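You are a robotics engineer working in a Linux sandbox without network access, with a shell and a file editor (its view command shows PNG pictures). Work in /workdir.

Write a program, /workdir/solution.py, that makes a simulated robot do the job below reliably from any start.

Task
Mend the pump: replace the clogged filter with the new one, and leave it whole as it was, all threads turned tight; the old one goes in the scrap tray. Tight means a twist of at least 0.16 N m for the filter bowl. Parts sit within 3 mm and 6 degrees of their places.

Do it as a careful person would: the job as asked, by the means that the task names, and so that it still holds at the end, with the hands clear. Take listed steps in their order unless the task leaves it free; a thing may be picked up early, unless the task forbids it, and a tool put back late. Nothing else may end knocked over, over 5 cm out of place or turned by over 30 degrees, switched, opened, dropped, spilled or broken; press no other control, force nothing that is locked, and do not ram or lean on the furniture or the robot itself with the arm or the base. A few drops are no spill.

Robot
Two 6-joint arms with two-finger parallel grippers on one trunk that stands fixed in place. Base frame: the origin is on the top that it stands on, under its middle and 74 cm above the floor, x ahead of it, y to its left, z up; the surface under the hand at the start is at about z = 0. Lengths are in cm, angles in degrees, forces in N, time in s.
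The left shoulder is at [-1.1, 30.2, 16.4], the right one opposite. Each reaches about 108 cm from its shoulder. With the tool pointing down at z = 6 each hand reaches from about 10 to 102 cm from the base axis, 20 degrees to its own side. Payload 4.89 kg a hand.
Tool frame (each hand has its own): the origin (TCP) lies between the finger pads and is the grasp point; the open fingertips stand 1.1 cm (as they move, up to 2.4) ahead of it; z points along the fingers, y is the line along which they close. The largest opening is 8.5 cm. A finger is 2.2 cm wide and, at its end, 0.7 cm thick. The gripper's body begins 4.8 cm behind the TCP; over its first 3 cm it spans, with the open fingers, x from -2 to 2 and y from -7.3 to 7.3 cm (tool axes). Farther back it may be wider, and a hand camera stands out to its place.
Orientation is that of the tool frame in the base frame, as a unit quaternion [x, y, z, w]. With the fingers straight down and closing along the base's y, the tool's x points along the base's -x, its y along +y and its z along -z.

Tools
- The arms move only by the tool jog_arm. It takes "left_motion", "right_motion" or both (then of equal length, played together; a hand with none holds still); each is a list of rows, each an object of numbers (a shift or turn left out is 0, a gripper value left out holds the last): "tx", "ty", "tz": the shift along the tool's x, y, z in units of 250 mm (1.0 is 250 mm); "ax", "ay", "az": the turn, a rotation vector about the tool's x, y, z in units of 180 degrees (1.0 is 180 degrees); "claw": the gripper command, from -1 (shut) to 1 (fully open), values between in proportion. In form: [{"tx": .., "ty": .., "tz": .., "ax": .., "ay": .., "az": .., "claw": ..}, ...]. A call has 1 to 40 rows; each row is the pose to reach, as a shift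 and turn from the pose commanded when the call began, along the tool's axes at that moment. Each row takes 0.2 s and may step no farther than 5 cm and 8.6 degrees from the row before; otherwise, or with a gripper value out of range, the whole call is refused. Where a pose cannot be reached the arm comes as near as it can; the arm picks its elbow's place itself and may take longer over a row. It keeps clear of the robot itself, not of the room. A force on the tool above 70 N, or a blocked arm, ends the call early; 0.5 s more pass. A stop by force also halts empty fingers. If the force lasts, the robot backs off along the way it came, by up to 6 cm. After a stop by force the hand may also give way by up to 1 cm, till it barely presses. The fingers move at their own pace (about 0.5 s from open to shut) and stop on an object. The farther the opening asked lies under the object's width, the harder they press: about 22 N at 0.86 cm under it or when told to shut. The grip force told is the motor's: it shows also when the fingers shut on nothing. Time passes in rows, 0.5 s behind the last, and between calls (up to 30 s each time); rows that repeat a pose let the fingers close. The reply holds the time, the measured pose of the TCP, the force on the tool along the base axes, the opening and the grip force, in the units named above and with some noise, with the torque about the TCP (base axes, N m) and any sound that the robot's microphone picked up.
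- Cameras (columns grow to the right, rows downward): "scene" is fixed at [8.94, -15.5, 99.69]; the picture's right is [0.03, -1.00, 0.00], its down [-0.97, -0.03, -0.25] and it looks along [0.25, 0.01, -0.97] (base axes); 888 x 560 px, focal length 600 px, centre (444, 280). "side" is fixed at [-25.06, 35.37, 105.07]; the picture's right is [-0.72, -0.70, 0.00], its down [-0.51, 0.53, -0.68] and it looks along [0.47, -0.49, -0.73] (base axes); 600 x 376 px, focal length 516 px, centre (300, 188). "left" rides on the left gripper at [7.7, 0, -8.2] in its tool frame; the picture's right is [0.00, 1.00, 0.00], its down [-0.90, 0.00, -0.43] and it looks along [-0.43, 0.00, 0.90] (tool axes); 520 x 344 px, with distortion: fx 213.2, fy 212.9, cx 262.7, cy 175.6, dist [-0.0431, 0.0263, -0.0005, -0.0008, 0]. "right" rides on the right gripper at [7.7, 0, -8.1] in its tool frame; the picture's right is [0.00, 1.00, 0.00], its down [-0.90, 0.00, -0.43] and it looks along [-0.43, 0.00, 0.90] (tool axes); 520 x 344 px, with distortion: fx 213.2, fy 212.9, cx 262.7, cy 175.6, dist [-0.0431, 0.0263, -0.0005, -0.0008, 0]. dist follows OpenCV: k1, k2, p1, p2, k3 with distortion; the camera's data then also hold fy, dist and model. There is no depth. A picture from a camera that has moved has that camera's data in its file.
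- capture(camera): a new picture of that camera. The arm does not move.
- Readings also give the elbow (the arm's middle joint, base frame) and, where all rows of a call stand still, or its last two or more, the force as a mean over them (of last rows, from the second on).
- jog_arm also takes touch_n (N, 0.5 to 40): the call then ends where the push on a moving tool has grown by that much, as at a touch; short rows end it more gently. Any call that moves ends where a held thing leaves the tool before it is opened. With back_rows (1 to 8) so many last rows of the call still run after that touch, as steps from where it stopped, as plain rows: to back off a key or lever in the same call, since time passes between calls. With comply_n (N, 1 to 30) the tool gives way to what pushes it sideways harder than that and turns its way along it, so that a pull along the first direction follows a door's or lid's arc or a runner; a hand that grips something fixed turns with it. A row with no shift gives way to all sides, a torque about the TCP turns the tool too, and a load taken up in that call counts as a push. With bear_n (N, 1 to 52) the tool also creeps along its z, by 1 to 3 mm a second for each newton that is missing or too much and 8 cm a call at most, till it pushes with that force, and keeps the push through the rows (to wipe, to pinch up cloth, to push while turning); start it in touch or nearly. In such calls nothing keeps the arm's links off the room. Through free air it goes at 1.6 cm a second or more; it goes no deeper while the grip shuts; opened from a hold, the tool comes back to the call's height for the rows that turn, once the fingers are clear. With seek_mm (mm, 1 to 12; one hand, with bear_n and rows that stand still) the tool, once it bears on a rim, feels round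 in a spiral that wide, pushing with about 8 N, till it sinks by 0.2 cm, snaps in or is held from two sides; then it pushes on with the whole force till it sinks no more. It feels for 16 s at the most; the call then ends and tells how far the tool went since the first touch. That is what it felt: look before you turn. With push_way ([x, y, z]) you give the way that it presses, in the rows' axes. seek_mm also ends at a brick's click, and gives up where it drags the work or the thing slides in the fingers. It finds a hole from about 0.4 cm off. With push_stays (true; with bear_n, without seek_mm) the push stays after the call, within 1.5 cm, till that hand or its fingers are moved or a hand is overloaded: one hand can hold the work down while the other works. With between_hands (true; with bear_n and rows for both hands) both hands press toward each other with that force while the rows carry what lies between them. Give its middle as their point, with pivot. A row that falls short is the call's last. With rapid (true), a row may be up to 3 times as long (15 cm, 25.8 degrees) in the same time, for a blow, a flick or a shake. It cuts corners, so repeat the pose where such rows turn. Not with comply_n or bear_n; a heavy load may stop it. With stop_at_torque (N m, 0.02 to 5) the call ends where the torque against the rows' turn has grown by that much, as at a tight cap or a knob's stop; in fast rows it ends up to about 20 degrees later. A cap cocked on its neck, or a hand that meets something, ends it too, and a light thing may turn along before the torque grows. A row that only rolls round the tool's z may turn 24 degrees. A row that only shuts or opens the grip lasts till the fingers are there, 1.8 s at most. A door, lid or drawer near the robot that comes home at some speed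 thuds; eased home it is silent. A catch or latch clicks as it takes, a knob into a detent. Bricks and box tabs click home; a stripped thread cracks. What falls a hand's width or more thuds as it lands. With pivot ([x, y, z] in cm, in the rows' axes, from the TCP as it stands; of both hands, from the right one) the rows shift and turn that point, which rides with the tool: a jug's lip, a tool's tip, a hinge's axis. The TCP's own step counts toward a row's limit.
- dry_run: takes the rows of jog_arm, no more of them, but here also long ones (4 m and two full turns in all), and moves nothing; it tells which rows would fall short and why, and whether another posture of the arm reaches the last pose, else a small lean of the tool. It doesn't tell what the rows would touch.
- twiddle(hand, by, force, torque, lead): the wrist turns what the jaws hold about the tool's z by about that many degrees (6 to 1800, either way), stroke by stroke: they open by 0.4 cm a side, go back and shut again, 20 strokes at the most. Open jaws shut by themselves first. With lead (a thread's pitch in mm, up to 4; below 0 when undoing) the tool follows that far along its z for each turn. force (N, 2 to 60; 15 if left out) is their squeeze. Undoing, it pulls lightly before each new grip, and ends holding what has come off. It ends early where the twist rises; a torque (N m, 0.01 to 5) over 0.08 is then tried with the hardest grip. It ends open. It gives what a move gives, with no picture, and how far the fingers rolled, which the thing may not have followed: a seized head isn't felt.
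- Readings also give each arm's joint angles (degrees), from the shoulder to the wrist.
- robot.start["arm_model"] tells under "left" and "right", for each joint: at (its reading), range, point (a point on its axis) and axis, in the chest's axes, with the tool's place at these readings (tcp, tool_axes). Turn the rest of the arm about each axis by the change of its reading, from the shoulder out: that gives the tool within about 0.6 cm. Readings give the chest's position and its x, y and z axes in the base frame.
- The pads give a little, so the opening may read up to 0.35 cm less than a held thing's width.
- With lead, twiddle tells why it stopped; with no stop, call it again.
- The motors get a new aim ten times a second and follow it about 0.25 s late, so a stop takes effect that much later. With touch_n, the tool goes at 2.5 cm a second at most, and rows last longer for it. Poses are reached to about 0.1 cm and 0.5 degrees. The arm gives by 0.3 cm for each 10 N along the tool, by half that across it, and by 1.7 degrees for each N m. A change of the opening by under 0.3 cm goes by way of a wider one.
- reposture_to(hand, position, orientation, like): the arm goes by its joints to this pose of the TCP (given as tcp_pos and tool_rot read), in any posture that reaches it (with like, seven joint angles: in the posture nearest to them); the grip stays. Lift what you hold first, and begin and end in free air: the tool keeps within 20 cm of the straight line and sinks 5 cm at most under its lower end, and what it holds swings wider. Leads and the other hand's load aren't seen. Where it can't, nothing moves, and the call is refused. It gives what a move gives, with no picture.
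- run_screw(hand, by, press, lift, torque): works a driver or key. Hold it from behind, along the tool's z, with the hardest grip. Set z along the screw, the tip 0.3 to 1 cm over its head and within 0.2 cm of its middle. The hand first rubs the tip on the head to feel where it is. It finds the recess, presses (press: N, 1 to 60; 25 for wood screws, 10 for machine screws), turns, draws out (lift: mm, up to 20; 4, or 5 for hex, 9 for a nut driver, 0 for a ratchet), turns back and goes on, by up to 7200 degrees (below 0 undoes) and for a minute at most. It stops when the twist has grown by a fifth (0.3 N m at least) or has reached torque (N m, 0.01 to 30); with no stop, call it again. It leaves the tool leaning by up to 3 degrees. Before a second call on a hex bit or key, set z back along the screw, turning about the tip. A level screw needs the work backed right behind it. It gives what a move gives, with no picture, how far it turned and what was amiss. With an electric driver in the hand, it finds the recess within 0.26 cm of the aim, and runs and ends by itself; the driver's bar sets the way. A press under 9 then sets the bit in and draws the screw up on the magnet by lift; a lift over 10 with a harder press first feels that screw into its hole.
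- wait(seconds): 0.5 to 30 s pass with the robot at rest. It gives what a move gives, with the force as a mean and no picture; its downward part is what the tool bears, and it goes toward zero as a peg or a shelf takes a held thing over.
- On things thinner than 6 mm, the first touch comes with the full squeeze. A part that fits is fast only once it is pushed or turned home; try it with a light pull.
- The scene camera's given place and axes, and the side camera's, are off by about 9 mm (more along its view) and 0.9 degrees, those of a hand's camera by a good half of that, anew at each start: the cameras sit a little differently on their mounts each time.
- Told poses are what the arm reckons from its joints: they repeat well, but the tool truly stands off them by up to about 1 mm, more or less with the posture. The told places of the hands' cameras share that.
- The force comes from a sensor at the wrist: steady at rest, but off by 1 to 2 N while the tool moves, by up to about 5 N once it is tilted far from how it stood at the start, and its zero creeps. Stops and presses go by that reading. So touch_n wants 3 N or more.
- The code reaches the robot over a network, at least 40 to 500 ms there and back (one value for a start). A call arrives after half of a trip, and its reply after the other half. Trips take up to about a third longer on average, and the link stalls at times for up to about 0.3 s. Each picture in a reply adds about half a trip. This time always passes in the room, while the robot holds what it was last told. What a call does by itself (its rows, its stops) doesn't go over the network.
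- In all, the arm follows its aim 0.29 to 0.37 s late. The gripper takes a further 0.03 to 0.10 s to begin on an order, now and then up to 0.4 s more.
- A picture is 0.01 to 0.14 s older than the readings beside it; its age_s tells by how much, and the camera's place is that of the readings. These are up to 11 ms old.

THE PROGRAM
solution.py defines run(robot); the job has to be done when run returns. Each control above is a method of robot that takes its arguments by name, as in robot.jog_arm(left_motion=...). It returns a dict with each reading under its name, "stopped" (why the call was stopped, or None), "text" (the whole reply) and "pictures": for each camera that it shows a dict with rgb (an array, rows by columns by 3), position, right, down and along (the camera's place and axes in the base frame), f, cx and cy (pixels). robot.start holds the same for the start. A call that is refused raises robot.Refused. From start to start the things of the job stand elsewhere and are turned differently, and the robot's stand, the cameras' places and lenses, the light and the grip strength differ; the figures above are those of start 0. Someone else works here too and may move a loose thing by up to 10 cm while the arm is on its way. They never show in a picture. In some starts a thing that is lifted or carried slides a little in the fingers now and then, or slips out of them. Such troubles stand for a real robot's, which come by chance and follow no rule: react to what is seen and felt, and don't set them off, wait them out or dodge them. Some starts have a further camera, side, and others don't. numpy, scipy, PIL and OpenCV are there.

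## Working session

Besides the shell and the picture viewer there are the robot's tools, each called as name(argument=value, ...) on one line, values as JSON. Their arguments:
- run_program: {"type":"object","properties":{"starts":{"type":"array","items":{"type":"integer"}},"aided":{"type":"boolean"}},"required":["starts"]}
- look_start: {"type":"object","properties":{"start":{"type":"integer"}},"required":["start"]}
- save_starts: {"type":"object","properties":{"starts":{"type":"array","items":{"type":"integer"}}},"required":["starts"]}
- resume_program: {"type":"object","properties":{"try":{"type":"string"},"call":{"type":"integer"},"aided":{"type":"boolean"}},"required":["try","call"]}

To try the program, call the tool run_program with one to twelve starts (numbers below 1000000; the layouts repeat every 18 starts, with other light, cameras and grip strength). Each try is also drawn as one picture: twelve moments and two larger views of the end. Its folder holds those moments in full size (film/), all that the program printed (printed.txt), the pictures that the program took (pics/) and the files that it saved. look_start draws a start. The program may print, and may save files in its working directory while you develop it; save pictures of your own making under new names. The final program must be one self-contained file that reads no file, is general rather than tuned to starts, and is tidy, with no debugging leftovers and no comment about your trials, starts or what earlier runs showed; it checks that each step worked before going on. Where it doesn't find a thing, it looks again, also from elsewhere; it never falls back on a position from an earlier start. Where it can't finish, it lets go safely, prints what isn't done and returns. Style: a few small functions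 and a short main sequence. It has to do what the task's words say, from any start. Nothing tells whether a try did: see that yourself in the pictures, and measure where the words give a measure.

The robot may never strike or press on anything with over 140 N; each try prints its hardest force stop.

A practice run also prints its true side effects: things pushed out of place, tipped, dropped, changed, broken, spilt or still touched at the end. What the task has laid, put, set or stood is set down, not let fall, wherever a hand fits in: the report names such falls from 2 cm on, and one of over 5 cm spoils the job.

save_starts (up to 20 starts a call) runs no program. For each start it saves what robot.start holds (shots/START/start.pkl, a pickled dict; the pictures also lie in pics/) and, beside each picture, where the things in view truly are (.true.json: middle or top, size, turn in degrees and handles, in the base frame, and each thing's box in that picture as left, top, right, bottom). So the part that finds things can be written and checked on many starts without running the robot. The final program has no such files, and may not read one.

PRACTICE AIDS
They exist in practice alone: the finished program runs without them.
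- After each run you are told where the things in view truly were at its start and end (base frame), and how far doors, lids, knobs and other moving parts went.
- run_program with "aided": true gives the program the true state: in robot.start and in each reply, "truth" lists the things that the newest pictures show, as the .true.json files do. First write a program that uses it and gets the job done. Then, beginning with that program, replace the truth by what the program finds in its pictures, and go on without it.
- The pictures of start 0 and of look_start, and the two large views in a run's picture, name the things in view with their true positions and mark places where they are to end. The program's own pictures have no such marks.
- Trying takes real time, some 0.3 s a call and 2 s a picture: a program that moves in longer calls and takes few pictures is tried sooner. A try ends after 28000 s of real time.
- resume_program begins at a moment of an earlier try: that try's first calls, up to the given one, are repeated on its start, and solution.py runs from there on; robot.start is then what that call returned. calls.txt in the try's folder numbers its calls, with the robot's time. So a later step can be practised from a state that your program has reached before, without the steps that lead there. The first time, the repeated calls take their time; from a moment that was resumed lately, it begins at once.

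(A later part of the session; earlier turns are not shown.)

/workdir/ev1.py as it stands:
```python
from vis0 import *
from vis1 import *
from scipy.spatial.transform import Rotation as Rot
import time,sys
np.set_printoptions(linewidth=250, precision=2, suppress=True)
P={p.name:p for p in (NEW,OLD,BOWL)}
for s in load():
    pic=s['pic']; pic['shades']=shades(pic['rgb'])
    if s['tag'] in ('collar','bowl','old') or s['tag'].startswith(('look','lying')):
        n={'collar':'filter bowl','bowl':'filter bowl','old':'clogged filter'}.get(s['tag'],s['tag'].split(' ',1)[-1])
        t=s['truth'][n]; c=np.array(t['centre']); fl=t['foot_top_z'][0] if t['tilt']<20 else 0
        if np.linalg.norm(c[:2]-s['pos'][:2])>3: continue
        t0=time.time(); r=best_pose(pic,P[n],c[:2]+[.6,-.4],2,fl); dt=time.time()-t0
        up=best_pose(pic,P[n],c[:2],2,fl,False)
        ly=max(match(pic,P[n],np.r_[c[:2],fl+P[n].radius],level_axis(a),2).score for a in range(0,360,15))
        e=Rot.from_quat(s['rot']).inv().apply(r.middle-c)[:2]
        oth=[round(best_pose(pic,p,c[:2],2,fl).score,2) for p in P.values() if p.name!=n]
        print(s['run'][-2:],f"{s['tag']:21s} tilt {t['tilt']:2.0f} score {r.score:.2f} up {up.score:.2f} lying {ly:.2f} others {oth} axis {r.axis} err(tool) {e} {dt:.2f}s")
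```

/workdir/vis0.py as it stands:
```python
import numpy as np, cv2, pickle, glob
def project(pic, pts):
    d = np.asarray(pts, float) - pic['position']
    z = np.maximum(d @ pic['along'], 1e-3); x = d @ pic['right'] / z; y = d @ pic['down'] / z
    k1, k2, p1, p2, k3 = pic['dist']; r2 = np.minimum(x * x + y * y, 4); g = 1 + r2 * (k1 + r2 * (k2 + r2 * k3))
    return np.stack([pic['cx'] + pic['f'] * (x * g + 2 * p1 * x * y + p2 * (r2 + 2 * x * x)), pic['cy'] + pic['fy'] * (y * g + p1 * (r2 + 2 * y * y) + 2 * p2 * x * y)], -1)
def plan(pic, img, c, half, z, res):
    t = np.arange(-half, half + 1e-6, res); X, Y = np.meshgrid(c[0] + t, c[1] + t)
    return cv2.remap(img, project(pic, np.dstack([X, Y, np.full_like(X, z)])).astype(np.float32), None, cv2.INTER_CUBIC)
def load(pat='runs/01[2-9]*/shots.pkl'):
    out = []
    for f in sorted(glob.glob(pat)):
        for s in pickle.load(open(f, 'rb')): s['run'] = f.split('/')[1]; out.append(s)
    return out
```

```bash
cd /workdir && cat aided_v0.py && cat solution.py && cat sheet.py logs.sh && ls runs | head -100
```

```text
import sys, os
sys.path.insert(0, '/workdir')
from lib import *
from spy import Spy
def lean(p, yaw):
    d = np.array(p[:2]) - [6, 42]; r = np.linalg.norm(d)
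    a = np.clip((r - 85) * 2.2, 0, 30)
    return Rot.from_rotvec(np.array([d[1], -d[0], 0]) / r * a, degrees=True) * down(yaw)
def run(robot):
    sys.stdout = open('log.txt', 'w', buffering=1)
    robot = Spy(robot); T = robot.T
    L = Arm(robot, 'left'); R = Arm(robot, 'right')
    at = lambda n: np.array(T[n]['centre'])
    R.move([*R.pos[:2] * 0.7 + np.array([38, -24]) * 0.3, 50], down(0)); R.move([38, -23, 66], down(0)); print('parked', R.pos, R['joint angles'])
    L.move([*L.pos[:2] - [4, 0], 34]); L.move([30, -8, 28], down(0)); robot.capture(camera='left'); robot.capture(camera='scene')
    P = at('filter bowl')[:2]
    def pick(name, z, yaw=0, op=7):
        for i in range(4):
            c = at(name)
            if T[name]['tilt'] > 20: print('TOPPLED', name, T[name]); robot.capture(camera='left'); robot.capture(camera='scene'); return False
            L.move([*L.pos[:2], 16]); L.move([*c[:2], 16], down(yaw), claw=op / 4.25 - 1)
            L.move([*c[:2], c[2] + 7], down(yaw))
            if np.linalg.norm(at(name) - c) > 0.5: continue
            L.move([*c[:2], c[2] + z], down(yaw), step=2, hold=1); L.grip(0)
            if L['opening'] > 2: return True
            L.grip(op)
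    def carry(*ps, rot=None):
        for p in ps:
            L.move(p, rot, step=2.5)
            if L['opening'] < 2 or L.last['stopped']: print('LOST at', L.pos); robot.call if 0 else None; L.call('wait', seconds=1); return False
        return True
    L.move([*P, 20], down(-100)); L.move([*P, 7.5], down(-200), hold=1)
    for s in range(3):
        L.grip(0); L.roll(-280)
        if s < 2: L.grip(6.5); L.roll(280, 0)
    spots = [np.array([x, y]) for x in (30, 38, 22) for y in (-2, 6, 14)]
    S = [s for s in spots if np.linalg.norm(s - at('new filter')[:2]) > 11][0]
    if carry([*P, 14], [*S, 14], [*S, 5.5], rot=down(80)):
        L.move([*S, 3.5], step=0.2, touch_n=4); L.grip(7)
    for i in range(3):
        if not pick('clogged filter', 1.1, -70, 5): return
        robot.capture(camera='left'); robot.capture(camera='scene')
        c = at('scrap tray')
        if not carry([*L.pos[:2], 11]) or not carry([*c[:2], 10], rot=lean(c, -70)): continue
        robot.capture(camera='left'); c = at('scrap tray')
        if not carry([*c[:2], 10], [*c[:2], 5], rot=lean(c, -70)): continue
        L.show('tray', ('clogged filter',)); L.move([*c[:2], 3], step=0.2, touch_n=4); L.grip(5); L.move([*c[:2], 12]); L.move([*P, 16], down(0)); break
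    for i in range(3):
        if not pick('new filter', 1.1, 0, 5): return
        if not carry([*L.pos[:2], 10.5], [*P, 10.5], [*P, 9.4], rot=down(0)): continue
        L.show('over', ('new filter',))
        L.move([*P, 6.5], step=0.2, touch_n=5); L.show('in', ('new filter',)); L.grip(5); break
    for i in range(3):
        if not pick('filter bowl', 1.3, 80, 7.5): return
        if not carry([*L.pos[:2], 14], [*P, 14], [*P, 9.5], rot=down(80)): continue
        L.move([*P, 7], step=0.2, touch_n=5); L.show('on')
        for s in range(4):
            L.roll(280, step=12, stop_at_torque=0.25); L.show('screw')
            if L.last['stopped']: break
            L.grip(6.5); L.roll(-280, 0); L.grip(0)
        L.grip(7.5); L.move([*P, 20]); break
import sys, os
sys.path.insert(0, '/workdir')
from lib2 import *
from spy import Spy
def run(robot):
    sys.stdout = open('log.txt', 'w', buffering=1)
    robot = Spy(robot); T = robot.T; shots = []
    rng = np.random.default_rng(int(abs(robot.start['right_tcp_pos'][0] * 100)))
    L = Arm(robot, 'left'); R = Arm(robot, 'right')
    at = lambda n: np.array(T[n]['centre'])
    def cap(tag):
        p = robot.capture(camera='left')['pictures']['left']
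        shots.append(dict(tag=tag, pic=p, truth=dict(T), pos=L.pos, yaw=L.yaw, pitch=L.pitch, rot=L.read('tool_rot')))
        pickle.dump(shots, open('shots.pkl', 'wb'))
    L.go([*L.pos[:2] - [3, 0], 34]); L.go([30, 8, 30])
    R.go([*R.pos[:2], 48]); R.go([34, -30, 66]); R.go([10, -17, 72]); print('park', R.pos)
    L.go([26, -12, 30]); cap('over')
    P = at('filter bowl')[:2]
    L.go([*P, 13.5], 30); cap('collar'); L.go([*P, 13.5], -150); cap('collar')
    L.go([*P, 7.5], -200)
    for s in range(3):
        L.grip(0); L.roll(-280)
        if s < 2: L.grip(6.5); L.roll(280, 0)
    spots = [np.array([x, y]) for x in (32, 40, 24) for y in (0, 8, 16)]
    S = [s for s in spots if np.linalg.norm(s - at('new filter')[:2]) > 12][0]
    L.go([*P, 14]); L.go([*S, 14]); cap('hold bowl'); L.go([*S, 5.5]); L.go([*S, 3.5], step=0.2, touch_n=4); L.grip(8.5)
    L.go([*S, 10.5]); cap('bowl'); L.go([*S, 14]); L.go([*P, 14], 30); cap('old'); L.go([*P, 14], -150); cap('old')
    def lay(name, z, dest, yaw):
        for i in range(3):
            c = at(name); L.go([*L.pos[:2], 16]); L.go([*c[:2], 16], yaw, 0); L.go([*c[:2], max(c[2] + 8, 10.1)]); cap('look ' + name)
            if np.linalg.norm(at(name) - c) < 0.2: break
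        L.grip(7.5 if 'bowl' in name else 5)
        L.go([*c[:2], 14], yaw, -25); u = attitude(yaw, -25).apply([0, 0, 1]); L.go(c - u * z); L.grip(0)
        L.go([*L.pos[:2], 14.5]); y2 = rng.uniform(-150, -60); L.go([*dest, 12], y2, 60); L.go([*dest, 5]); L.go([*dest, 2], step=0.2, touch_n=4); L.grip(8.5)
        L.go([*L.pos[:2], 14]); L.go([*L.pos[:2], 14], rng.uniform(-200, 90), 0)
        for i in range(2):
            c = at(name); print(name, T[name]); L.go([*c[:2] + rng.uniform(-1, 1, 2), 11], rng.uniform(-200, 90), 0); cap('lying ' + name)
    lay('filter bowl', 1.2, [40, 2], -60)
    lay('clogged filter', 1.5, [33, 12], -90)
    if at('new filter')[1] > -12: lay('new filter', 1.5, [24, -2], -20)
    L.go([*L.pos[:2], 16]); L.go([26, -12, 30], 0); cap('over2'); L.go([30, 2, 26], -60); cap('over3')
import cv2,sys,glob,numpy as np,os
# usage: sheet.py out cols scale files...
out,cols,sc=sys.argv[1],int(sys.argv[2]),float(sys.argv[3])
ims=[]
for f in sys.argv[4:]:
    im=cv2.imread(f); im=cv2.resize(im,(int(520*sc),int(344*sc)),interpolation=cv2.INTER_CUBIC if im.shape[1]<520*sc else cv2.INTER_AREA)
    p=f.split('/'); cv2.putText(im,(p[-3][:3]+' ' if len(p)>2 else '')+p[-1][:-4],(4,14),0,0.5,(0,255,255),1); ims.append(im)
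while len(ims)%cols: ims.append(np.zeros_like(ims[0]))
cv2.imwrite(out,np.vstack([np.hstack(ims[i:i+cols]) for i in range(0,len(ims),cols)]))
# logs of the newest batch (or the batch given)
b=${1:-$(ls /workdir/runs | tail -1 | cut -c1-3)}
for d in $(ls -d /workdir/runs/${b}_* | sort -V); do echo "== $(basename $d)"; cat $d/log.txt 2>/dev/null || cat $d/printed.txt; done
002_start0
003_start0
004_start0
005_start0
006_start0
007_start0
007_start13
007_start2
008_start1
008_start10
008_start11
008_start12
008_start14
008_start15
008_start3
008_start5
008_start6
008_start7
008_start8
008_start9
009_start3
010_start3
011_start3
012_start20
012_start25
012_start27
013_start18
013_start19
013_start23
013_start24
013_start26
013_start28
013_start34
013_start35
```

View /workdir/start0/pics/000_scene.png

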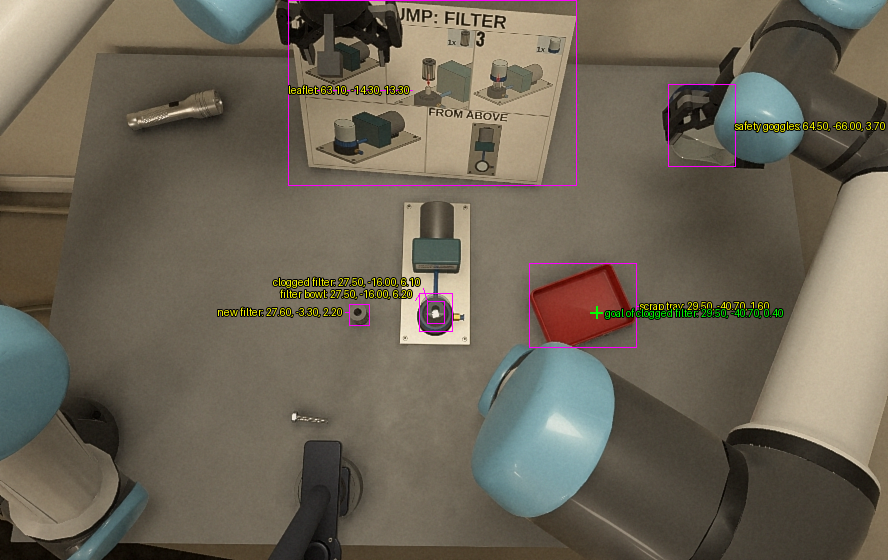

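```bash
cd /workdir && python ev1.py 2>&1 | cut -c1-190; nproc; python -c "
from vis0 import *
S=load()
import cv2
i=0
for s in S:
    if s['tag']=='over':
        cv2.imwrite(f'my/over_{i:02d}.png', s['pic']['rgb'][...,::-1]); i+=1
print(S[0]['truth'])
"; python sheet.py my/a.png 3 1 my/over_*.png
```

```text
20 collar                tilt  0 score 0.63 up 0.63 lying 0.36 others [0.31, 0.44] axis [0. 0. 1.] err(tool) [-0.27 -0.07] 0.39s
20 collar                tilt  0 score 0.59 up 0.59 lying 0.36 others [0.46, 0.44] axis [0. 0. 1.] err(tool) [-0.48 -0.17] 0.37s
20 bowl                  tilt  0 score 0.82 up 0.82 lying 0.24 others [0.25, 0.43] axis [0. 0. 1.] err(tool) [-0.4  -0.08] 0.38s
20 old                   tilt  0 score 0.61 up 0.61 lying 0.43 others [0.36, 0.48] axis [0. 0. 1.] err(tool) [-0.39 -0.19] 0.12s
20 old                   tilt  0 score 0.62 up 0.62 lying 0.48 others [0.34, 0.53] axis [0. 0. 1.] err(tool) [-0.69 -0.15] 0.12s
20 look filter bowl      tilt  0 score 0.75 up 0.75 lying 0.27 others [0.28, 0.35] axis [0. 0. 1.] err(tool) [-0.48 -0.32] 0.35s
20 lying filter bowl     tilt 93 score 0.92 up 0.28 lying 0.92 others [0.3, 0.32] axis [-0. -1.  0.] err(tool) [-0.53 -0.17] 0.36s
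20 lying filter bowl     tilt 93 score 0.89 up 0.49 lying 0.86 others [0.24, 0.37] axis [-0. -1.  0.] err(tool) [-0.69  0.02] 0.36s
20 look clogged filter   tilt  0 score 0.60 up 0.60 lying 0.44 others [0.35, 0.35] axis [0. 0. 1.] err(tool) [-0.67 -0.29] 0.12s
20 lying clogged filter  tilt 90 score 0.81 up 0.37 lying 0.80 others [0.37, 0.26] axis [0.71 0.71 0.  ] err(tool) [-0.42 -0.04] 0.11s
20 lying clogged filter  tilt 90 score 0.84 up 0.43 lying 0.84 others [0.23, 0.25] axis [0.71 0.71 0.  ] err(tool) [-0.58 -0.24] 0.11s
20 look new filter       tilt  0 score 0.84 up 0.84 lying 0.22 others [0.45, 0.06] axis [0. 0. 1.] err(tool) [-0.45 -0.34] 0.12s
20 lying new filter      tilt 90 score 0.80 up 0.45 lying 0.79 others [0.29, 0.07] axis [0.5  0.87 0.  ] err(tool) [-0.3 -0.3] 0.11s
20 lying new filter      tilt 90 score 0.80 up 0.61 lying 0.80 others [0.31, 0.09] axis [0.5  0.87 0.  ] err(tool) [-0.28 -0.2 ] 0.11s
25 collar                tilt  0 score 0.57 up 0.57 lying 0.34 others [0.4, 0.4] axis [0. 0. 1.] err(tool) [-0.26 -0.23] 0.38s
25 collar                tilt  0 score 0.60 up 0.60 lying 0.32 others [0.39, 0.37] axis [0. 0. 1.] err(tool) [-0.49 -0.3 ] 0.38s
25 bowl                  tilt  0 score 0.82 up 0.82 lying 0.24 others [0.29, 0.38] axis [0. 0. 1.] err(tool) [-0.38 -0.16] 0.39s
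25 old                   tilt  0 score 0.58 up 0.58 lying 0.42 others [0.34, 0.43] axis [0. 0. 1.] err(tool) [-0.21 -0.27] 0.12s
25 old                   tilt  0 score 0.58 up 0.58 lying 0.46 others [0.34, 0.27] axis [0. 0. 1.] err(tool) [-0.41 -0.25] 0.12s
25 look filter bowl      tilt  0 score 0.76 up 0.76 lying 0.27 others [0.28, 0.31] axis [0. 0. 1.] err(tool) [-0.41 -0.4 ] 0.33s
25 lying filter bowl     tilt 93 score 0.89 up 0.29 lying 0.90 others [0.3, 0.25] axis [-0.71 -0.71  0.  ] err(tool) [-0.05  0.01] 0.34s
25 lying filter bowl     tilt 93 score 0.90 up 0.44 lying 0.88 others [0.29, 0.32] axis [-0.5  -0.87  0.  ] err(tool) [-0.69 -0.3 ] 0.34s
25 look clogged filter   tilt  0 score 0.57 up 0.57 lying 0.46 others [0.32, 0.34] axis [0. 0. 1.] err(tool) [-0.38 -0.35] 0.12s
25 lying clogged filter  tilt 90 score 0.84 up 0.40 lying 0.83 others [0.27, 0.38] axis [0.26 0.97 0.  ] err(tool) [-0.26 -0.33] 0.11s
25 lying clogged filter  tilt 90 score 0.86 up 0.50 lying 0.85 others [0.32, 0.25] axis [0.26 0.97 0.  ] err(tool) [-0.37 -0.26] 0.11s
25 look new filter       tilt  0 score 0.73 up 0.73 lying 0.20 others [0.48, 0.07] axis [0. 0. 1.] err(tool) [-0.28 -0.33] 0.12s
25 lying new filter      tilt 90 score 0.61 up 0.54 lying 0.61 others [0.38, 0.1] axis [-0.26  0.97  0.  ] err(tool) [-0.73 -0.76] 0.12s
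25 lying new filter      tilt 90 score 0.80 up 0.39 lying 0.80 others [0.24, 0.08] axis [-0.5   0.87  0.  ] err(tool) [-0.15 -0.24] 0.12s
27 collar                tilt  0 score 0.64 up 0.64 lying 0.40 others [0.29, 0.41] axis [0. 0. 1.] err(tool) [-0.35  0.44] 0.37s
27 collar                tilt  0 score 0.60 up 0.61 lying 0.33 others [0.42, 0.45] axis [0. 0. 1.] err(tool) [-0.54  0.49] 0.38s
27 bowl                  tilt  0 score 0.73 up 0.73 lying 0.21 others [0.34, 0.41] axis [0. 0. 1.] err(tool) [-0.45  0.42] 0.38s
27 old                   tilt  0 score 0.62 up 0.62 lying 0.45 others [0.35, 0.48] axis [0. 0. 1.] err(tool) [-0.55  0.34] 0.11s
27 old                   tilt  0 score 0.62 up 0.62 lying 0.49 others [0.34, 0.28] axis [0. 0. 1.] err(tool) [-0.7   0.55] 0.12s
27 look filter bowl      tilt  0 score 0.76 up 0.76 lying 0.26 others [0.2, 0.39] axis [0. 0. 1.] err(tool) [-0.57  0.42] 0.35s
27 lying filter bowl     tilt 93 score 0.90 up 0.36 lying 0.89 others [0.2, 0.32] axis [-0.71 -0.71  0.  ] err(tool) [-0.91  0.65] 0.35s
27 lying filter bowl     tilt 93 score 0.90 up 0.28 lying 0.91 others [0.28, 0.28] axis [-0.71 -0.71  0.  ] err(tool) [-0.83  0.51] 0.35s
27 look clogged filter   tilt  0 score 0.61 up 0.61 lying 0.43 others [0.35, 0.31] axis [0. 0. 1.] err(tool) [-0.75  0.41] 0.12s
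27 lying clogged filter  tilt 90 score 0.86 up 0.50 lying 0.85 others [0.24, 0.26] axis [0.5  0.87 0.  ] err(tool) [-0.49  0.25] 0.09s
27 lying clogged filter  tilt 90 score 0.85 up 0.46 lying 0.84 others [0.29, 0.25] axis [0.5  0.87 0.  ] err(tool) [-0.57  0.26] 0.10s
27 look new filter       tilt  0 score 0.84 up 0.84 lying 0.37 others [0.44, 0.25] axis [0. 0. 1.] err(tool) [-0.59  0.45] 0.12s
27 look new filter       tilt  0 score 0.85 up 0.85 lying 0.30 others [0.47, 0.17] axis [0. 0. 1.] err(tool) [-0.6   0.33] 0.11s
27 lying new filter      tilt  0 score 0.72 up 0.72 lying 0.36 others [0.61, 0.09] axis [0. 0. 1.] err(tool) [-0.7   0.51] 0.14s
27 lying new filter      tilt  0 score 0.79 up 0.79 lying 0.35 others [0.57, 0.07] axis [0. 0. 1.] err(tool) [-0.68  0.32] 0.13s
18 collar                tilt  0 score 0.55 up 0.55 lying 0.38 others [0.36, 0.32] axis [0. 0. 1.] err(tool) [ 0.63 -0.21] 0.38s
18 collar                tilt  0 score 0.60 up 0.60 lying 0.24 others [0.39, 0.29] axis [0. 0. 1.] err(tool) [ 0.44 -0.13] 0.32s
18 bowl                  tilt  0 score 0.79 up 0.79 lying 0.26 others [0.35, 0.33] axis [0. 0. 1.] err(tool) [ 0.6  -0.16] 0.33s
18 old                   tilt  0 score 0.54 up 0.54 lying 0.38 others [0.58, 0.39] axis [0. 0. 1.] err(tool) [ 0.75 -0.21] 0.13s
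18 old                   tilt  0 score 0.55 up 0.55 lying 0.42 others [0.56, 0.22] axis [0. 0. 1.] err(tool) [ 0.58 -0.07] 0.10s
18 look filter bowl      tilt  0 score 0.74 up 0.74 lying 0.30 others [0.28, 0.26] axis [0. 0. 1.] err(tool) [ 0.46 -0.25] 0.30s
18 lying filter bowl     tilt 93 score 0.93 up 0.30 lying 0.92 others [0.35, 0.26] axis [-0.71 -0.71  0.  ] err(tool) [ 0.73 -0.59] 0.31s
18 lying filter bowl     tilt 93 score 0.92 up 0.46 lying 0.93 others [0.35, 0.29] axis [-0.71 -0.71  0.  ] err(tool) [0.38 0.01] 0.31s
18 look clogged filter   tilt  0 score 0.54 up 0.54 lying 0.42 others [0.42, 0.31] axis [0. 0. 1.] err(tool) [ 0.56 -0.19] 0.10s
18 lying clogged filter  tilt 90 score 0.82 up 0.49 lying 0.82 others [0.39, 0.34] axis [0.26 0.97 0.  ] err(tool) [ 0.64 -0.2 ] 0.11s
18 lying clogged filter  tilt 90 score 0.80 up 0.35 lying 0.80 others [0.4, 0.34] axis [0.26 0.97 0.  ] err(tool) [ 0.74 -0.13] 0.09s
18 look new filter       tilt  0 score 0.73 up 0.73 lying 0.45 others [0.57, 0.07] axis [0. 0. 1.] err(tool) [ 0.69 -0.25] 0.11s
18 lying new filter      tilt 90 score 0.68 up -0.02 lying 0.69 others [0.25, 0.08] axis [0.5  0.87 0.  ] err(tool) [ 0.46 -0.12] 0.10s
18 lying new filter      tilt 90 score 0.66 up 0.42 lying 0.65 others [0.25, 0.09] axis [0.5  0.87 0.  ] err(tool) [ 0.67 -0.2 ] 0.10s
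19 collar                tilt  0 score 0.60 up 0.60 lying 0.37 others [0.36, 0.38] axis [0. 0. 1.] err(tool) [0.08 0.36] 0.33s
19 collar                tilt  0 score 0.60 up 0.60 lying 0.31 others [0.38, 0.37] axis [0. 0. 1.] err(tool) [-0.28  0.26] 0.33s
19 bowl                  tilt  0 score 0.80 up 0.80 lying 0.22 others [0.34, 0.41] axis [0. 0. 1.] err(tool) [-0.11  0.38] 0.33s
19 old                   tilt  0 score 0.59 up 0.59 lying 0.42 others [0.31, 0.44] axis [0. 0. 1.] err(tool) [0.02 0.27] 0.10s
19 old                   tilt  0 score 0.59 up 0.59 lying 0.45 others [0.3, 0.26] axis [0. 0. 1.] err(tool) [-0.37  0.31] 0.11s
19 look filter bowl      tilt  0 score 0.74 up 0.74 lying 0.26 others [0.32, 0.32] axis [0. 0. 1.] err(tool) [-0.12  0.15] 0.33s
19 lying filter bowl     tilt 93 score 0.90 up 0.37 lying 0.90 others [0.31, 0.3] axis [-0.5  -0.87  0.  ] err(tool) [-0.43  0.45] 0.33s
19 lying filter bowl     tilt 93 score 0.94 up 0.28 lying 0.94 others [0.4, 0.24] axis [-0.5  -0.87  0.  ] err(tool) [0.05 0.18] 0.33s
19 look clogged filter   tilt  0 score 0.58 up 0.58 lying 0.43 others [0.3, 0.34] axis [0. 0. 1.] err(tool) [-0.3   0.12] 0.11s
19 lying clogged filter  tilt 90 score 0.86 up 0.31 lying 0.87 others [0.36, 0.44] axis [0. 1. 0.] err(tool) [0.03 0.12] 0.10s
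19 lying clogged filter  tilt 90 score 0.79 up 0.32 lying 0.79 others [0.37, 0.26] axis [0. 1. 0.] err(tool) [-0.13  0.34] 0.10s
23 collar                tilt  0 score 0.54 up 0.54 lying 0.33 others [0.34, 0.38] axis [0. 0. 1.] err(tool) [-0.35  0.15] 0.34s
23 collar                tilt  0 score 0.63 up 0.63 lying 0.30 others [0.39, 0.32] axis [0. 0. 1.] err(tool) [-0.44 -0.15] 0.34s
23 bowl                  tilt  0 score 0.76 up 0.76 lying 0.21 others [0.34, 0.35] axis [0. 0. 1.] err(tool) [-0.52  0.09] 0.35s
23 old                   tilt  0 score 0.54 up 0.54 lying 0.45 others [0.35, 0.42] axis [0. 0. 1.] err(tool) [-0.23  0.07] 0.11s
23 old                   tilt  0 score 0.54 up 0.54 lying 0.48 others [0.33, 0.26] axis [0. 0. 1.] err(tool) [-0.31 -0.1 ] 0.11s
23 look filter bowl      tilt  0 score 0.72 up 0.72 lying 0.27 others [0.31, 0.34] axis [0. 0. 1.] err(tool) [-0.33 -0.08] 0.31s
23 lying filter bowl     tilt 93 score 0.91 up 0.35 lying 0.91 others [0.38, 0.32] axis [ 0.26 -0.97  0.  ] err(tool) [-0.65 -0.07] 0.32s
23 lying filter bowl     tilt 93 score 0.90 up 0.37 lying 0.90 others [0.35, 0.35] axis [ 0.5  -0.87  0.  ] err(tool) [-0.56  0.21] 0.30s
23 look clogged filter   tilt  0 score 0.54 up 0.54 lying 0.47 others [0.33, 0.3] axis [0. 0. 1.] err(tool) [-0.24 -0.11] 0.11s
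23 lying clogged filter  tilt 90 score 0.82 up 0.33 lying 0.82 others [0.37, 0.43] axis [0. 1. 0.] err(tool) [-0.16 -0.03] 0.10s
23 lying clogged filter  tilt 90 score 0.84 up 0.55 lying 0.84 others [0.26, 0.26] axis [0.26 0.97 0.  ] err(tool) [-0.4   0.11] 0.10s
24 collar                tilt  0 score 0.52 up 0.52 lying 0.31 others [0.36, 0.39] axis [0. 0. 1.] err(tool) [-0.49 -0.21] 0.33s
24 collar                tilt  0 score 0.61 up 0.61 lying 0.28 others [0.38, 0.35] axis [0. 0. 1.] err(tool) [-0.19 -0.08] 0.34s
24 bowl                  tilt  0 score 0.78 up 0.78 lying 0.24 others [0.36, 0.4] axis [0. 0. 1.] err(tool) [-0.53 -0.4 ] 0.32s
24 old                   tilt  0 score 0.56 up 0.56 lying 0.47 others [0.36, 0.4] axis [0. 0. 1.] err(tool) [-0.44 -0.27] 0.10s
24 old                   tilt  0 score 0.55 up 0.55 lying 0.47 others [0.32, 0.29] axis [0. 0. 1.] err(tool) [-0.16 -0.07] 0.10s
24 look filter bowl      tilt  0 score 0.67 up 0.67 lying 0.27 others [0.52, 0.33] axis [0. 0. 1.] err(tool) [-0.43  0.11] 0.29s
24 lying filter bowl     tilt 93 score 0.90 up 0.40 lying 0.88 others [0.35, 0.39] axis [-0.26 -0.97  0.  ] err(tool) [-0.44 -0.22] 0.30s
24 lying filter bowl     tilt 93 score 0.92 up 0.33 lying 0.92 others [0.41, 0.3] axis [-0.26 -0.97  0.  ] err(tool) [-0.25  0.02] 0.30s
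24 look clogged filter   tilt  0 score 0.55 up 0.55 lying 0.46 others [0.3, 0.27] axis [0. 0. 1.] err(tool) [-0.32 -0.  ] 0.10s
24 lying clogged filter  tilt 90 score 0.78 up 0.41 lying 0.78 others [0.34, 0.26] axis [-0.5   0.87  0.  ] err(tool) [-0.32  0.02] 0.12s
24 lying clogged filter  tilt 90 score 0.76 up 0.36 lying 0.76 others [0.38, 0.39] axis [-0.5   0.87  0.  ] err(tool) [0.06 0.01] 0.11s
24 look new filter       tilt  0 score 0.70 up 0.70 lying 0.36 others [0.58, 0.15] axis [0. 0. 1.] err(tool) [-0.51 -0.04] 0.13s
24 lying new filter      tilt 90 score 0.51 up 0.43 lying 0.51 others [0.34, 0.18] axis [-0.26  0.97  0.  ] err(tool) [-0.07 -0.18] 0.12s
24 lying new filter      tilt 90 score 0.53 up 0.61 lying 0.41 others [0.32, 0.17] axis [0. 0. 1.] err(tool) [2.57 0.75] 0.08s
26 collar                tilt  0 score 0.63 up 0.63 lying 0.37 others [0.38, 0.4] axis [0. 0. 1.] err(tool) [ 0.13 -0.35] 0.29s
26 collar                tilt  0 score 0.59 up 0.59 lying 0.30 others [0.36, 0.42] axis [0. 0. 1.] err(tool) [-0.   -0.24] 0.30s
26 bowl                  tilt  0 score 0.76 up 0.76 lying 0.22 others [0.28, 0.42] axis [0. 0. 1.] err(tool) [ 0.08 -0.36] 0.37s
26 old                   tilt  0 score 0.62 up 0.62 lying 0.43 others [0.31, 0.46] axis [0. 0. 1.] err(tool) [-0.04 -0.43] 0.11s
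26 old                   tilt  0 score 0.63 up 0.63 lying 0.45 others [0.32, 0.26] axis [0. 0. 1.] err(tool) [-0.15 -0.21] 0.10s
26 look filter bowl      tilt  0 score 0.74 up 0.74 lying 0.25 others [0.26, 0.35] axis [0. 0. 1.] err(tool) [-0.09 -0.42] 0.29s
26 lying filter bowl     tilt 93 score 0.91 up 0.42 lying 0.89 others [0.24, 0.35] axis [-0.71 -0.71  0.  ] err(tool) [-0.27 -0.27] 0.29s
26 lying filter bowl     tilt 93 score 0.92 up 0.30 lying 0.92 others [0.3, 0.31] axis [-0.71 -0.71  0.  ] err(tool) [ 0.04 -0.4 ] 0.29s
26 look clogged filter   tilt  0 score 0.62 up 0.62 lying 0.45 others [0.47, 0.36] axis [0. 0. 1.] err(tool) [-0.24 -0.36] 0.13s
26 lying clogged filter  tilt 90 score 0.82 up 0.42 lying 0.82 others [0.38, 0.26] axis [-0.26  0.97  0.  ] err(tool) [-0.09 -0.26] 0.13s
26 lying clogged filter  tilt 90 score 0.83 up 0.39 lying 0.83 others [0.35, 0.26] axis [-0.26  0.97  0.  ] err(tool) [-0.04 -0.22] 0.13s
26 look new filter       tilt  0 score 0.78 up 0.78 lying 0.24 others [0.42, 0.07] axis [0. 0. 1.] err(tool) [-0.13 -0.42] 0.14s
26 lying new filter      tilt 90 score 0.64 up 0.49 lying 0.64 others [0.34, 0.11] axis [-0.26  0.97  0.  ] err(tool) [-0.16 -0.34] 0.13s
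26 lying new filter      tilt 90 score 0.81 up 0.26 lying 0.80 others [0.25, 0.09] axis [-0.26  0.97  0.  ] err(tool) [-0.02 -0.33] 0.13s
28 collar                tilt  0 score 0.58 up 0.58 lying 0.34 others [0.38, 0.39] axis [0. 0. 1.] err(tool) [-0.26  0.07] 0.42s
28 collar                tilt  0 score 0.60 up 0.60 lying 0.28 others [0.36, 0.35] axis [0. 0. 1.] err(tool) [-0.02 -0.13] 0.44s
28 bowl                  tilt  0 score 0.76 up 0.76 lying 0.21 others [0.31, 0.38] axis [0. 0. 1.] err(tool) [-0.43 -0.08] 0.44s
28 old                   tilt  0 score 0.57 up 0.57 lying 0.41 others [0.35, 0.45] axis [0. 0. 1.] err(tool) [-0.29  0.02] 0.14s
28 old                   tilt  0 score 0.59 up 0.59 lying 0.48 others [0.34, 0.27] axis [0. 0. 1.] err(tool) [-0.04 -0.14] 0.14s
28 look filter bowl      tilt  0 score 0.73 up 0.73 lying 0.25 others [0.46, 0.34] axis [0. 0. 1.] err(tool) [-0.08  0.08] 0.41s
28 lying filter bowl     tilt 93 score 0.94 up 0.32 lying 0.94 others [0.35, 0.26] axis [ 0.5  -0.87  0.  ] err(tool) [-0.18  0.04] 0.40s
28 lying filter bowl     tilt 93 score 0.93 up 0.30 lying 0.93 others [0.34, 0.33] axis [ 0.5  -0.87  0.  ] err(tool) [-0.14 -0.02] 0.35s
28 look clogged filter   tilt  0 score 0.58 up 0.58 lying 0.44 others [0.32, 0.27] axis [0. 0. 1.] err(tool) [-0.06  0.01] 0.11s
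28 lying clogged filter  tilt 90 score 0.82 up 0.44 lying 0.82 others [0.27, 0.26] axis [-0.5   0.87  0.  ] err(tool) [-0.02  0.18] 0.11s
28 lying clogged filter  tilt 90 score 0.83 up 0.41 lying 0.82 others [0.29, 0.26] axis [-0.5   0.87  0.  ] err(tool) [-0.05  0.19] 0.09s
34 collar                tilt  0 score 0.56 up 0.56 lying 0.35 others [0.38, 0.38] axis [0. 0. 1.] err(tool) [0.2  0.14] 0.34s
34 collar                tilt  0 score 0.61 up 0.61 lying 0.29 others [0.38, 0.37] axis [0. 0. 1.] err(tool) [-0.04  0.07] 0.33s
34 bowl                  tilt  0 score 0.78 up 0.78 lying 0.22 others [0.33, 0.37] axis [0. 0. 1.] err(tool) [0.08 0.14] 0.38s
34 old                   tilt  0 score 0.58 up 0.58 lying 0.45 others [0.29, 0.41] axis [0. 0. 1.] err(tool) [0.16 0.11] 0.11s
34 old                   tilt  0 score 0.58 up 0.58 lying 0.45 others [0.33, 0.26] axis [0. 0. 1.] err(tool) [-0.1   0.14] 0.11s
34 look filter bowl      tilt  0 score 0.74 up 0.74 lying 0.26 others [0.3, 0.33] axis [0. 0. 1.] err(tool) [-0.01 -0.02] 0.34s
34 lying filter bowl     tilt 93 score 0.93 up 0.35 lying 0.93 others [0.37, 0.28] axis [ 0.26 -0.97  0.  ] err(tool) [-0.06  0.09] 0.43s
34 lying filter bowl     tilt 93 score 0.92 up 0.29 lying 0.92 others [0.34, 0.26] axis [ 0.26 -0.97  0.  ] err(tool) [0.07 0.04] 0.44s
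34 look clogged filter   tilt  0 score 0.57 up 0.57 lying 0.42 others [0.33, 0.33] axis [0. 0. 1.] err(tool) [-0.    0.01] 0.15s
34 lying clogged filter  tilt 90 score 0.85 up 0.48 lying 0.84 others [0.3, 0.25] axis [0.87 0.5  0.  ] err(tool) [0.12 0.17] 0.11s
34 lying clogged filter  tilt 90 score 0.80 up 0.38 lying 0.80 others [0.34, 0.55] axis [0.87 0.5  0.  ] err(tool) [0.16 0.01] 0.09s
34 look new filter       tilt  0 score 0.66 up 0.66 lying 0.40 others [0.55, 0.05] axis [0. 0. 1.] err(tool) [0.1  0.06] 0.10s
34 lying new filter      tilt 90 score 0.78 up 0.47 lying 0.77 others [0.22, 0.08] axis [0.71 0.71 0.  ] err(tool) [ 0.23 -0.09] 0.12s
34 lying new filter      tilt 90 score 0.78 up 0.58 lying 0.78 others [0.25, 0.08] axis [0.71 0.71 0.  ] err(tool) [0.27 0.05] 0.11s
35 collar                tilt  0 score 0.60 up 0.60 lying 0.34 others [0.36, 0.41] axis [0. 0. 1.] err(tool) [-0.12 -0.1 ] 0.39s
35 collar                tilt  0 score 0.63 up 0.63 lying 0.30 others [0.38, 0.39] axis [0. 0. 1.] err(tool) [ 0.01 -0.07] 0.39s
35 bowl                  tilt  0 score 0.78 up 0.78 lying 0.22 others [0.34, 0.4] axis [0. 0. 1.] err(tool) [-0.19 -0.16] 0.37s
35 old                   tilt  0 score 0.59 up 0.59 lying 0.45 others [0.34, 0.43] axis [0. 0. 1.] err(tool) [-0.2  -0.16] 0.12s
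35 old                   tilt  0 score 0.60 up 0.60 lying 0.47 others [0.32, 0.25] axis [0. 0. 1.] err(tool) [-0.07  0.02] 0.12s
35 look filter bowl      tilt  0 score 0.75 up 0.75 lying 0.26 others [0.31, 0.33] axis [0. 0. 1.] err(tool) [-0.15 -0.04] 0.33s
35 lying filter bowl     tilt 93 score 0.95 up 0.31 lying 0.95 others [0.37, 0.28] axis [ 0.5  -0.87  0.  ] err(tool) [-0.07  0.2 ] 0.33s
35 lying filter bowl     tilt 93 score 0.95 up 0.32 lying 0.95 others [0.38, 0.26] axis [ 0.5  -0.87  0.  ] err(tool) [0.02 0.22] 0.33s
35 look clogged filter   tilt  0 score 0.57 up 0.57 lying 0.44 others [0.32, 0.31] axis [0. 0. 1.] err(tool) [-0.16  0.03] 0.11s
35 lying clogged filter  tilt 90 score 0.84 up 0.51 lying 0.84 others [0.54, 0.23] axis [0.71 0.71 0.  ] err(tool) [0.01 0.01] 0.10s
35 lying clogged filter  tilt 90 score 0.85 up 0.51 lying 0.85 others [0.27, 0.25] axis [0.71 0.71 0.  ] err(tool) [-0.25 -0.12] 0.11s
2
{'new filter': {'name': 'new filter', 'centre': [24.7, 5.3, 2.2], 'size': [2.8, 2.8, 4.4], 'yaw': 20.0, 'tilt': 0, 'foot_top_z': [0.0, 4.4]}, 'filter bowl': {'name': 'filter bowl', 'centre': [27.5, -16.0, 6.2], 'size': [5.3, 5.2, 6.3], 'yaw': -90.0, 'tilt': 0, 'foot_top_z': [3.0, 9.3]}, 'clogged filter': {'name': 'clogged filter', 'centre': [27.5, -16.0, 6.1], 'size': [2.8, 2.8, 4.4], 'yaw': -90.0, 'tilt': 0, 'foot_top_z': [3.9, 8.3]}, 'pump scrap': {'name': 'pump scrap', 'top': [15.7, -25.7, 0.4], 'size': [14.4, 10.4], 'yaw': -90.0}, 'leaflet': {'name': 'leaflet', 'centre': [62.5, -23.5, 13.3], 'size': [42.0, 19.3, 26.5], 'yaw': -91.0, 'tilt': 0, 'foot_top_z': [0.0, 26.5]}, 'safety goggles': {'name': 'safety goggles', 'centre': [64.5, -66.0, 3.7], 'size': [16.4, 15.9, 7.6], 'yaw': -100.0, 'tilt': 1, 'foot_top_z': [-0.1, 7.6]}, 'bolt': {'name': 'bolt', 'centre':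 [10.5, 4.0, 0.9], 'size': [5.8, 2.0, 1.7], 'yaw': -98.0, 'tilt': 0, 'foot_top_z': [0.0, 1.7]}, 'scrap tray': {'name': 'scrap tray', 'centre': [15.7, -25.7, 1.6], 'size': [15.0, 11.0, 3.2], 'yaw': -90.0, 'tilt': 0, 'foot_top_z': [0.0, 3.2]}}
```

View /workdir/my/a.png

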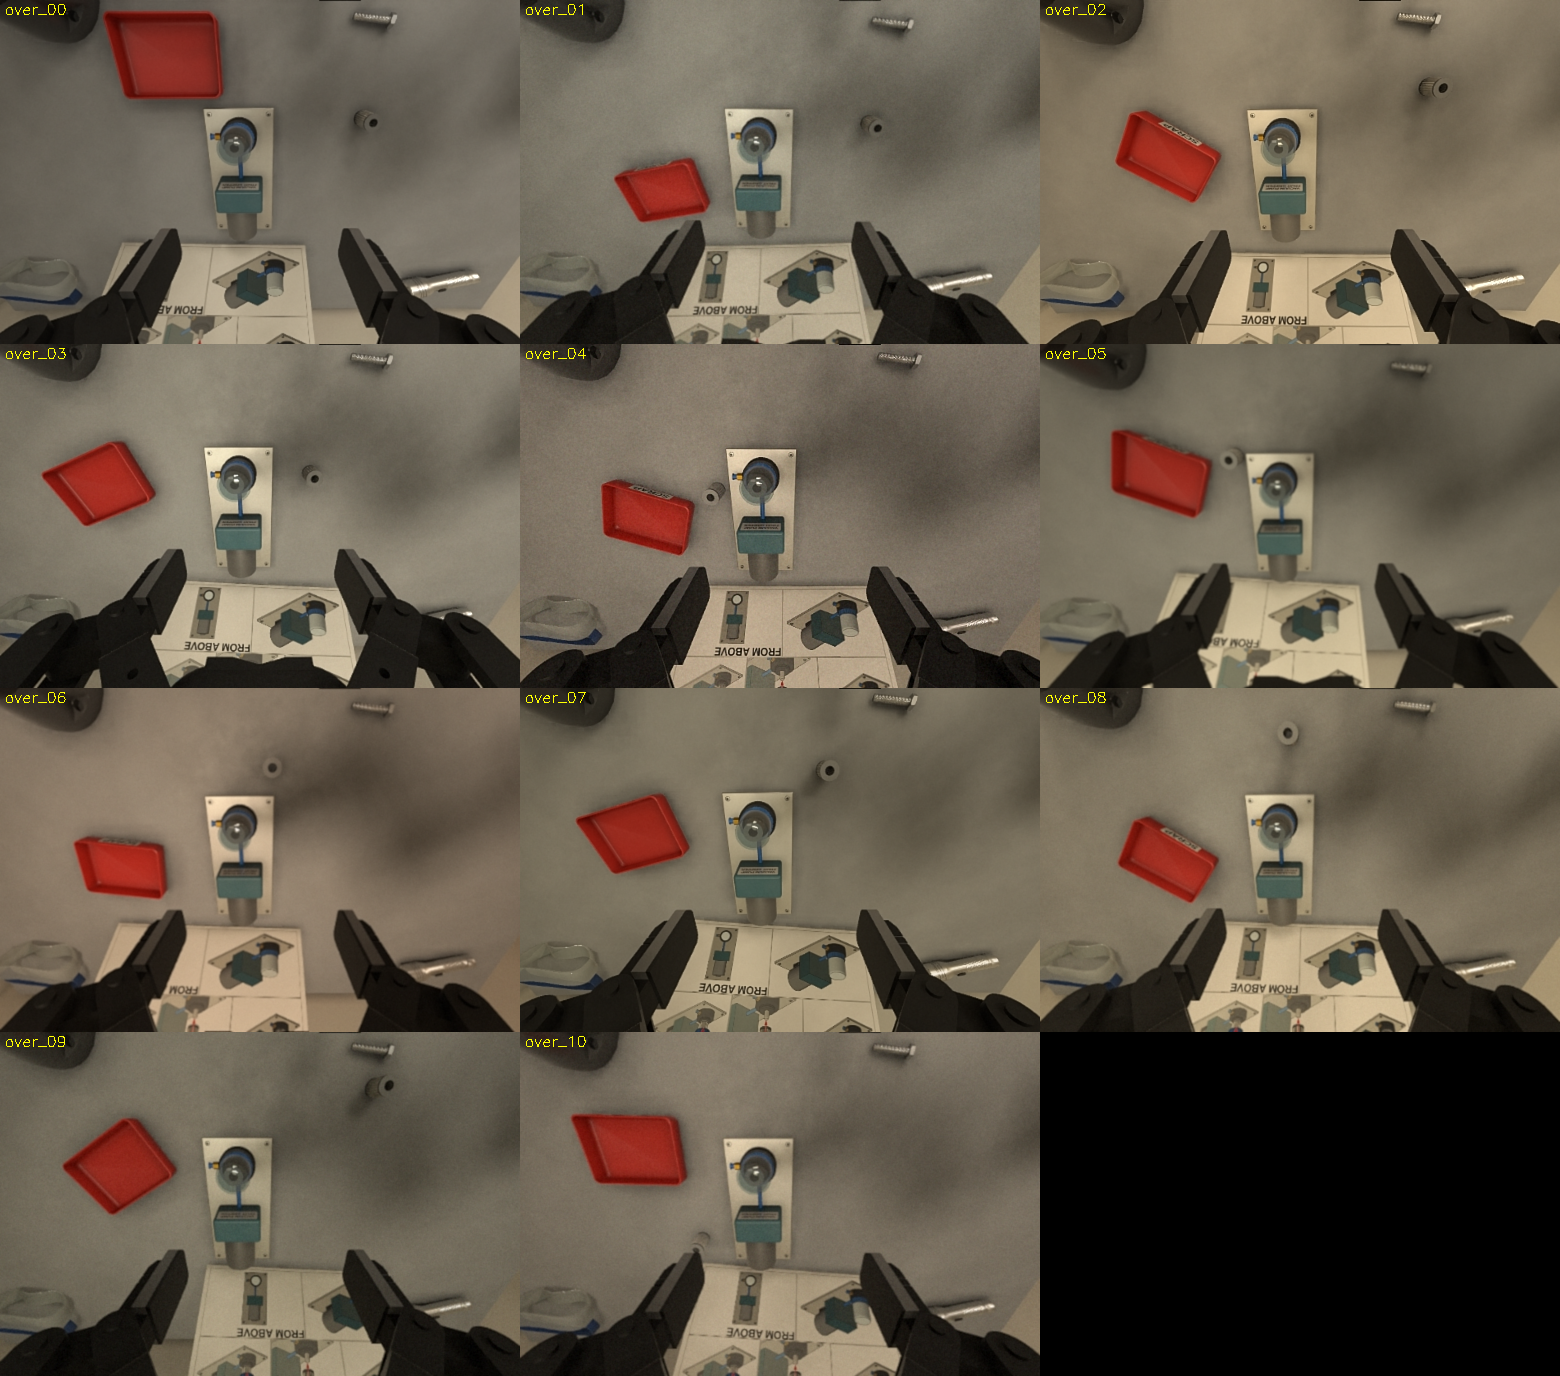

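```bash
cd /workdir && cat > /tmp/crop.py <<'E'
import sys; sys.path.insert(0,'/workdir')
from vis0 import *
S=load(); ims=[]
tags=sys.argv[1].split(',')
for s in S:
    if s['tag'] in tags:
        n={'collar':'filter bowl','bowl':'filter bowl','old':'clogged filter'}.get(s['tag'],s['tag'].split(' ',1)[-1])
        c=np.array(s['truth'][n]['centre']); u=project(s['pic'],c).astype(int)
        im=cv2.copyMakeBorder(s['pic']['rgb'],100,100,100,100,0)
        h=int(sys.argv[2])
        if not(0<u[0]<520 and 0<u[1]<344): continue
        im=cv2.resize(im[u[1]+100-h:u[1]+100+h,u[0]+100-h:u[0]+100+h,::-1],(240,240),interpolation=cv2.INTER_CUBIC)
        cv2.putText(im,s['run'][-2:]+' '+s['tag'],(4,14),0,0.45,(0,255,255),1); ims.append(im)
while len(ims)%6: ims.append(ims[0]*0)
cv2.imwrite('my/a.png',np.vstack([np.hstack(ims[i:i+6]) for i in range(0,len(ims),6)]))
E
python /tmp/crop.py "look new filter,lying new filter" 55
```

```text
(no output)
```

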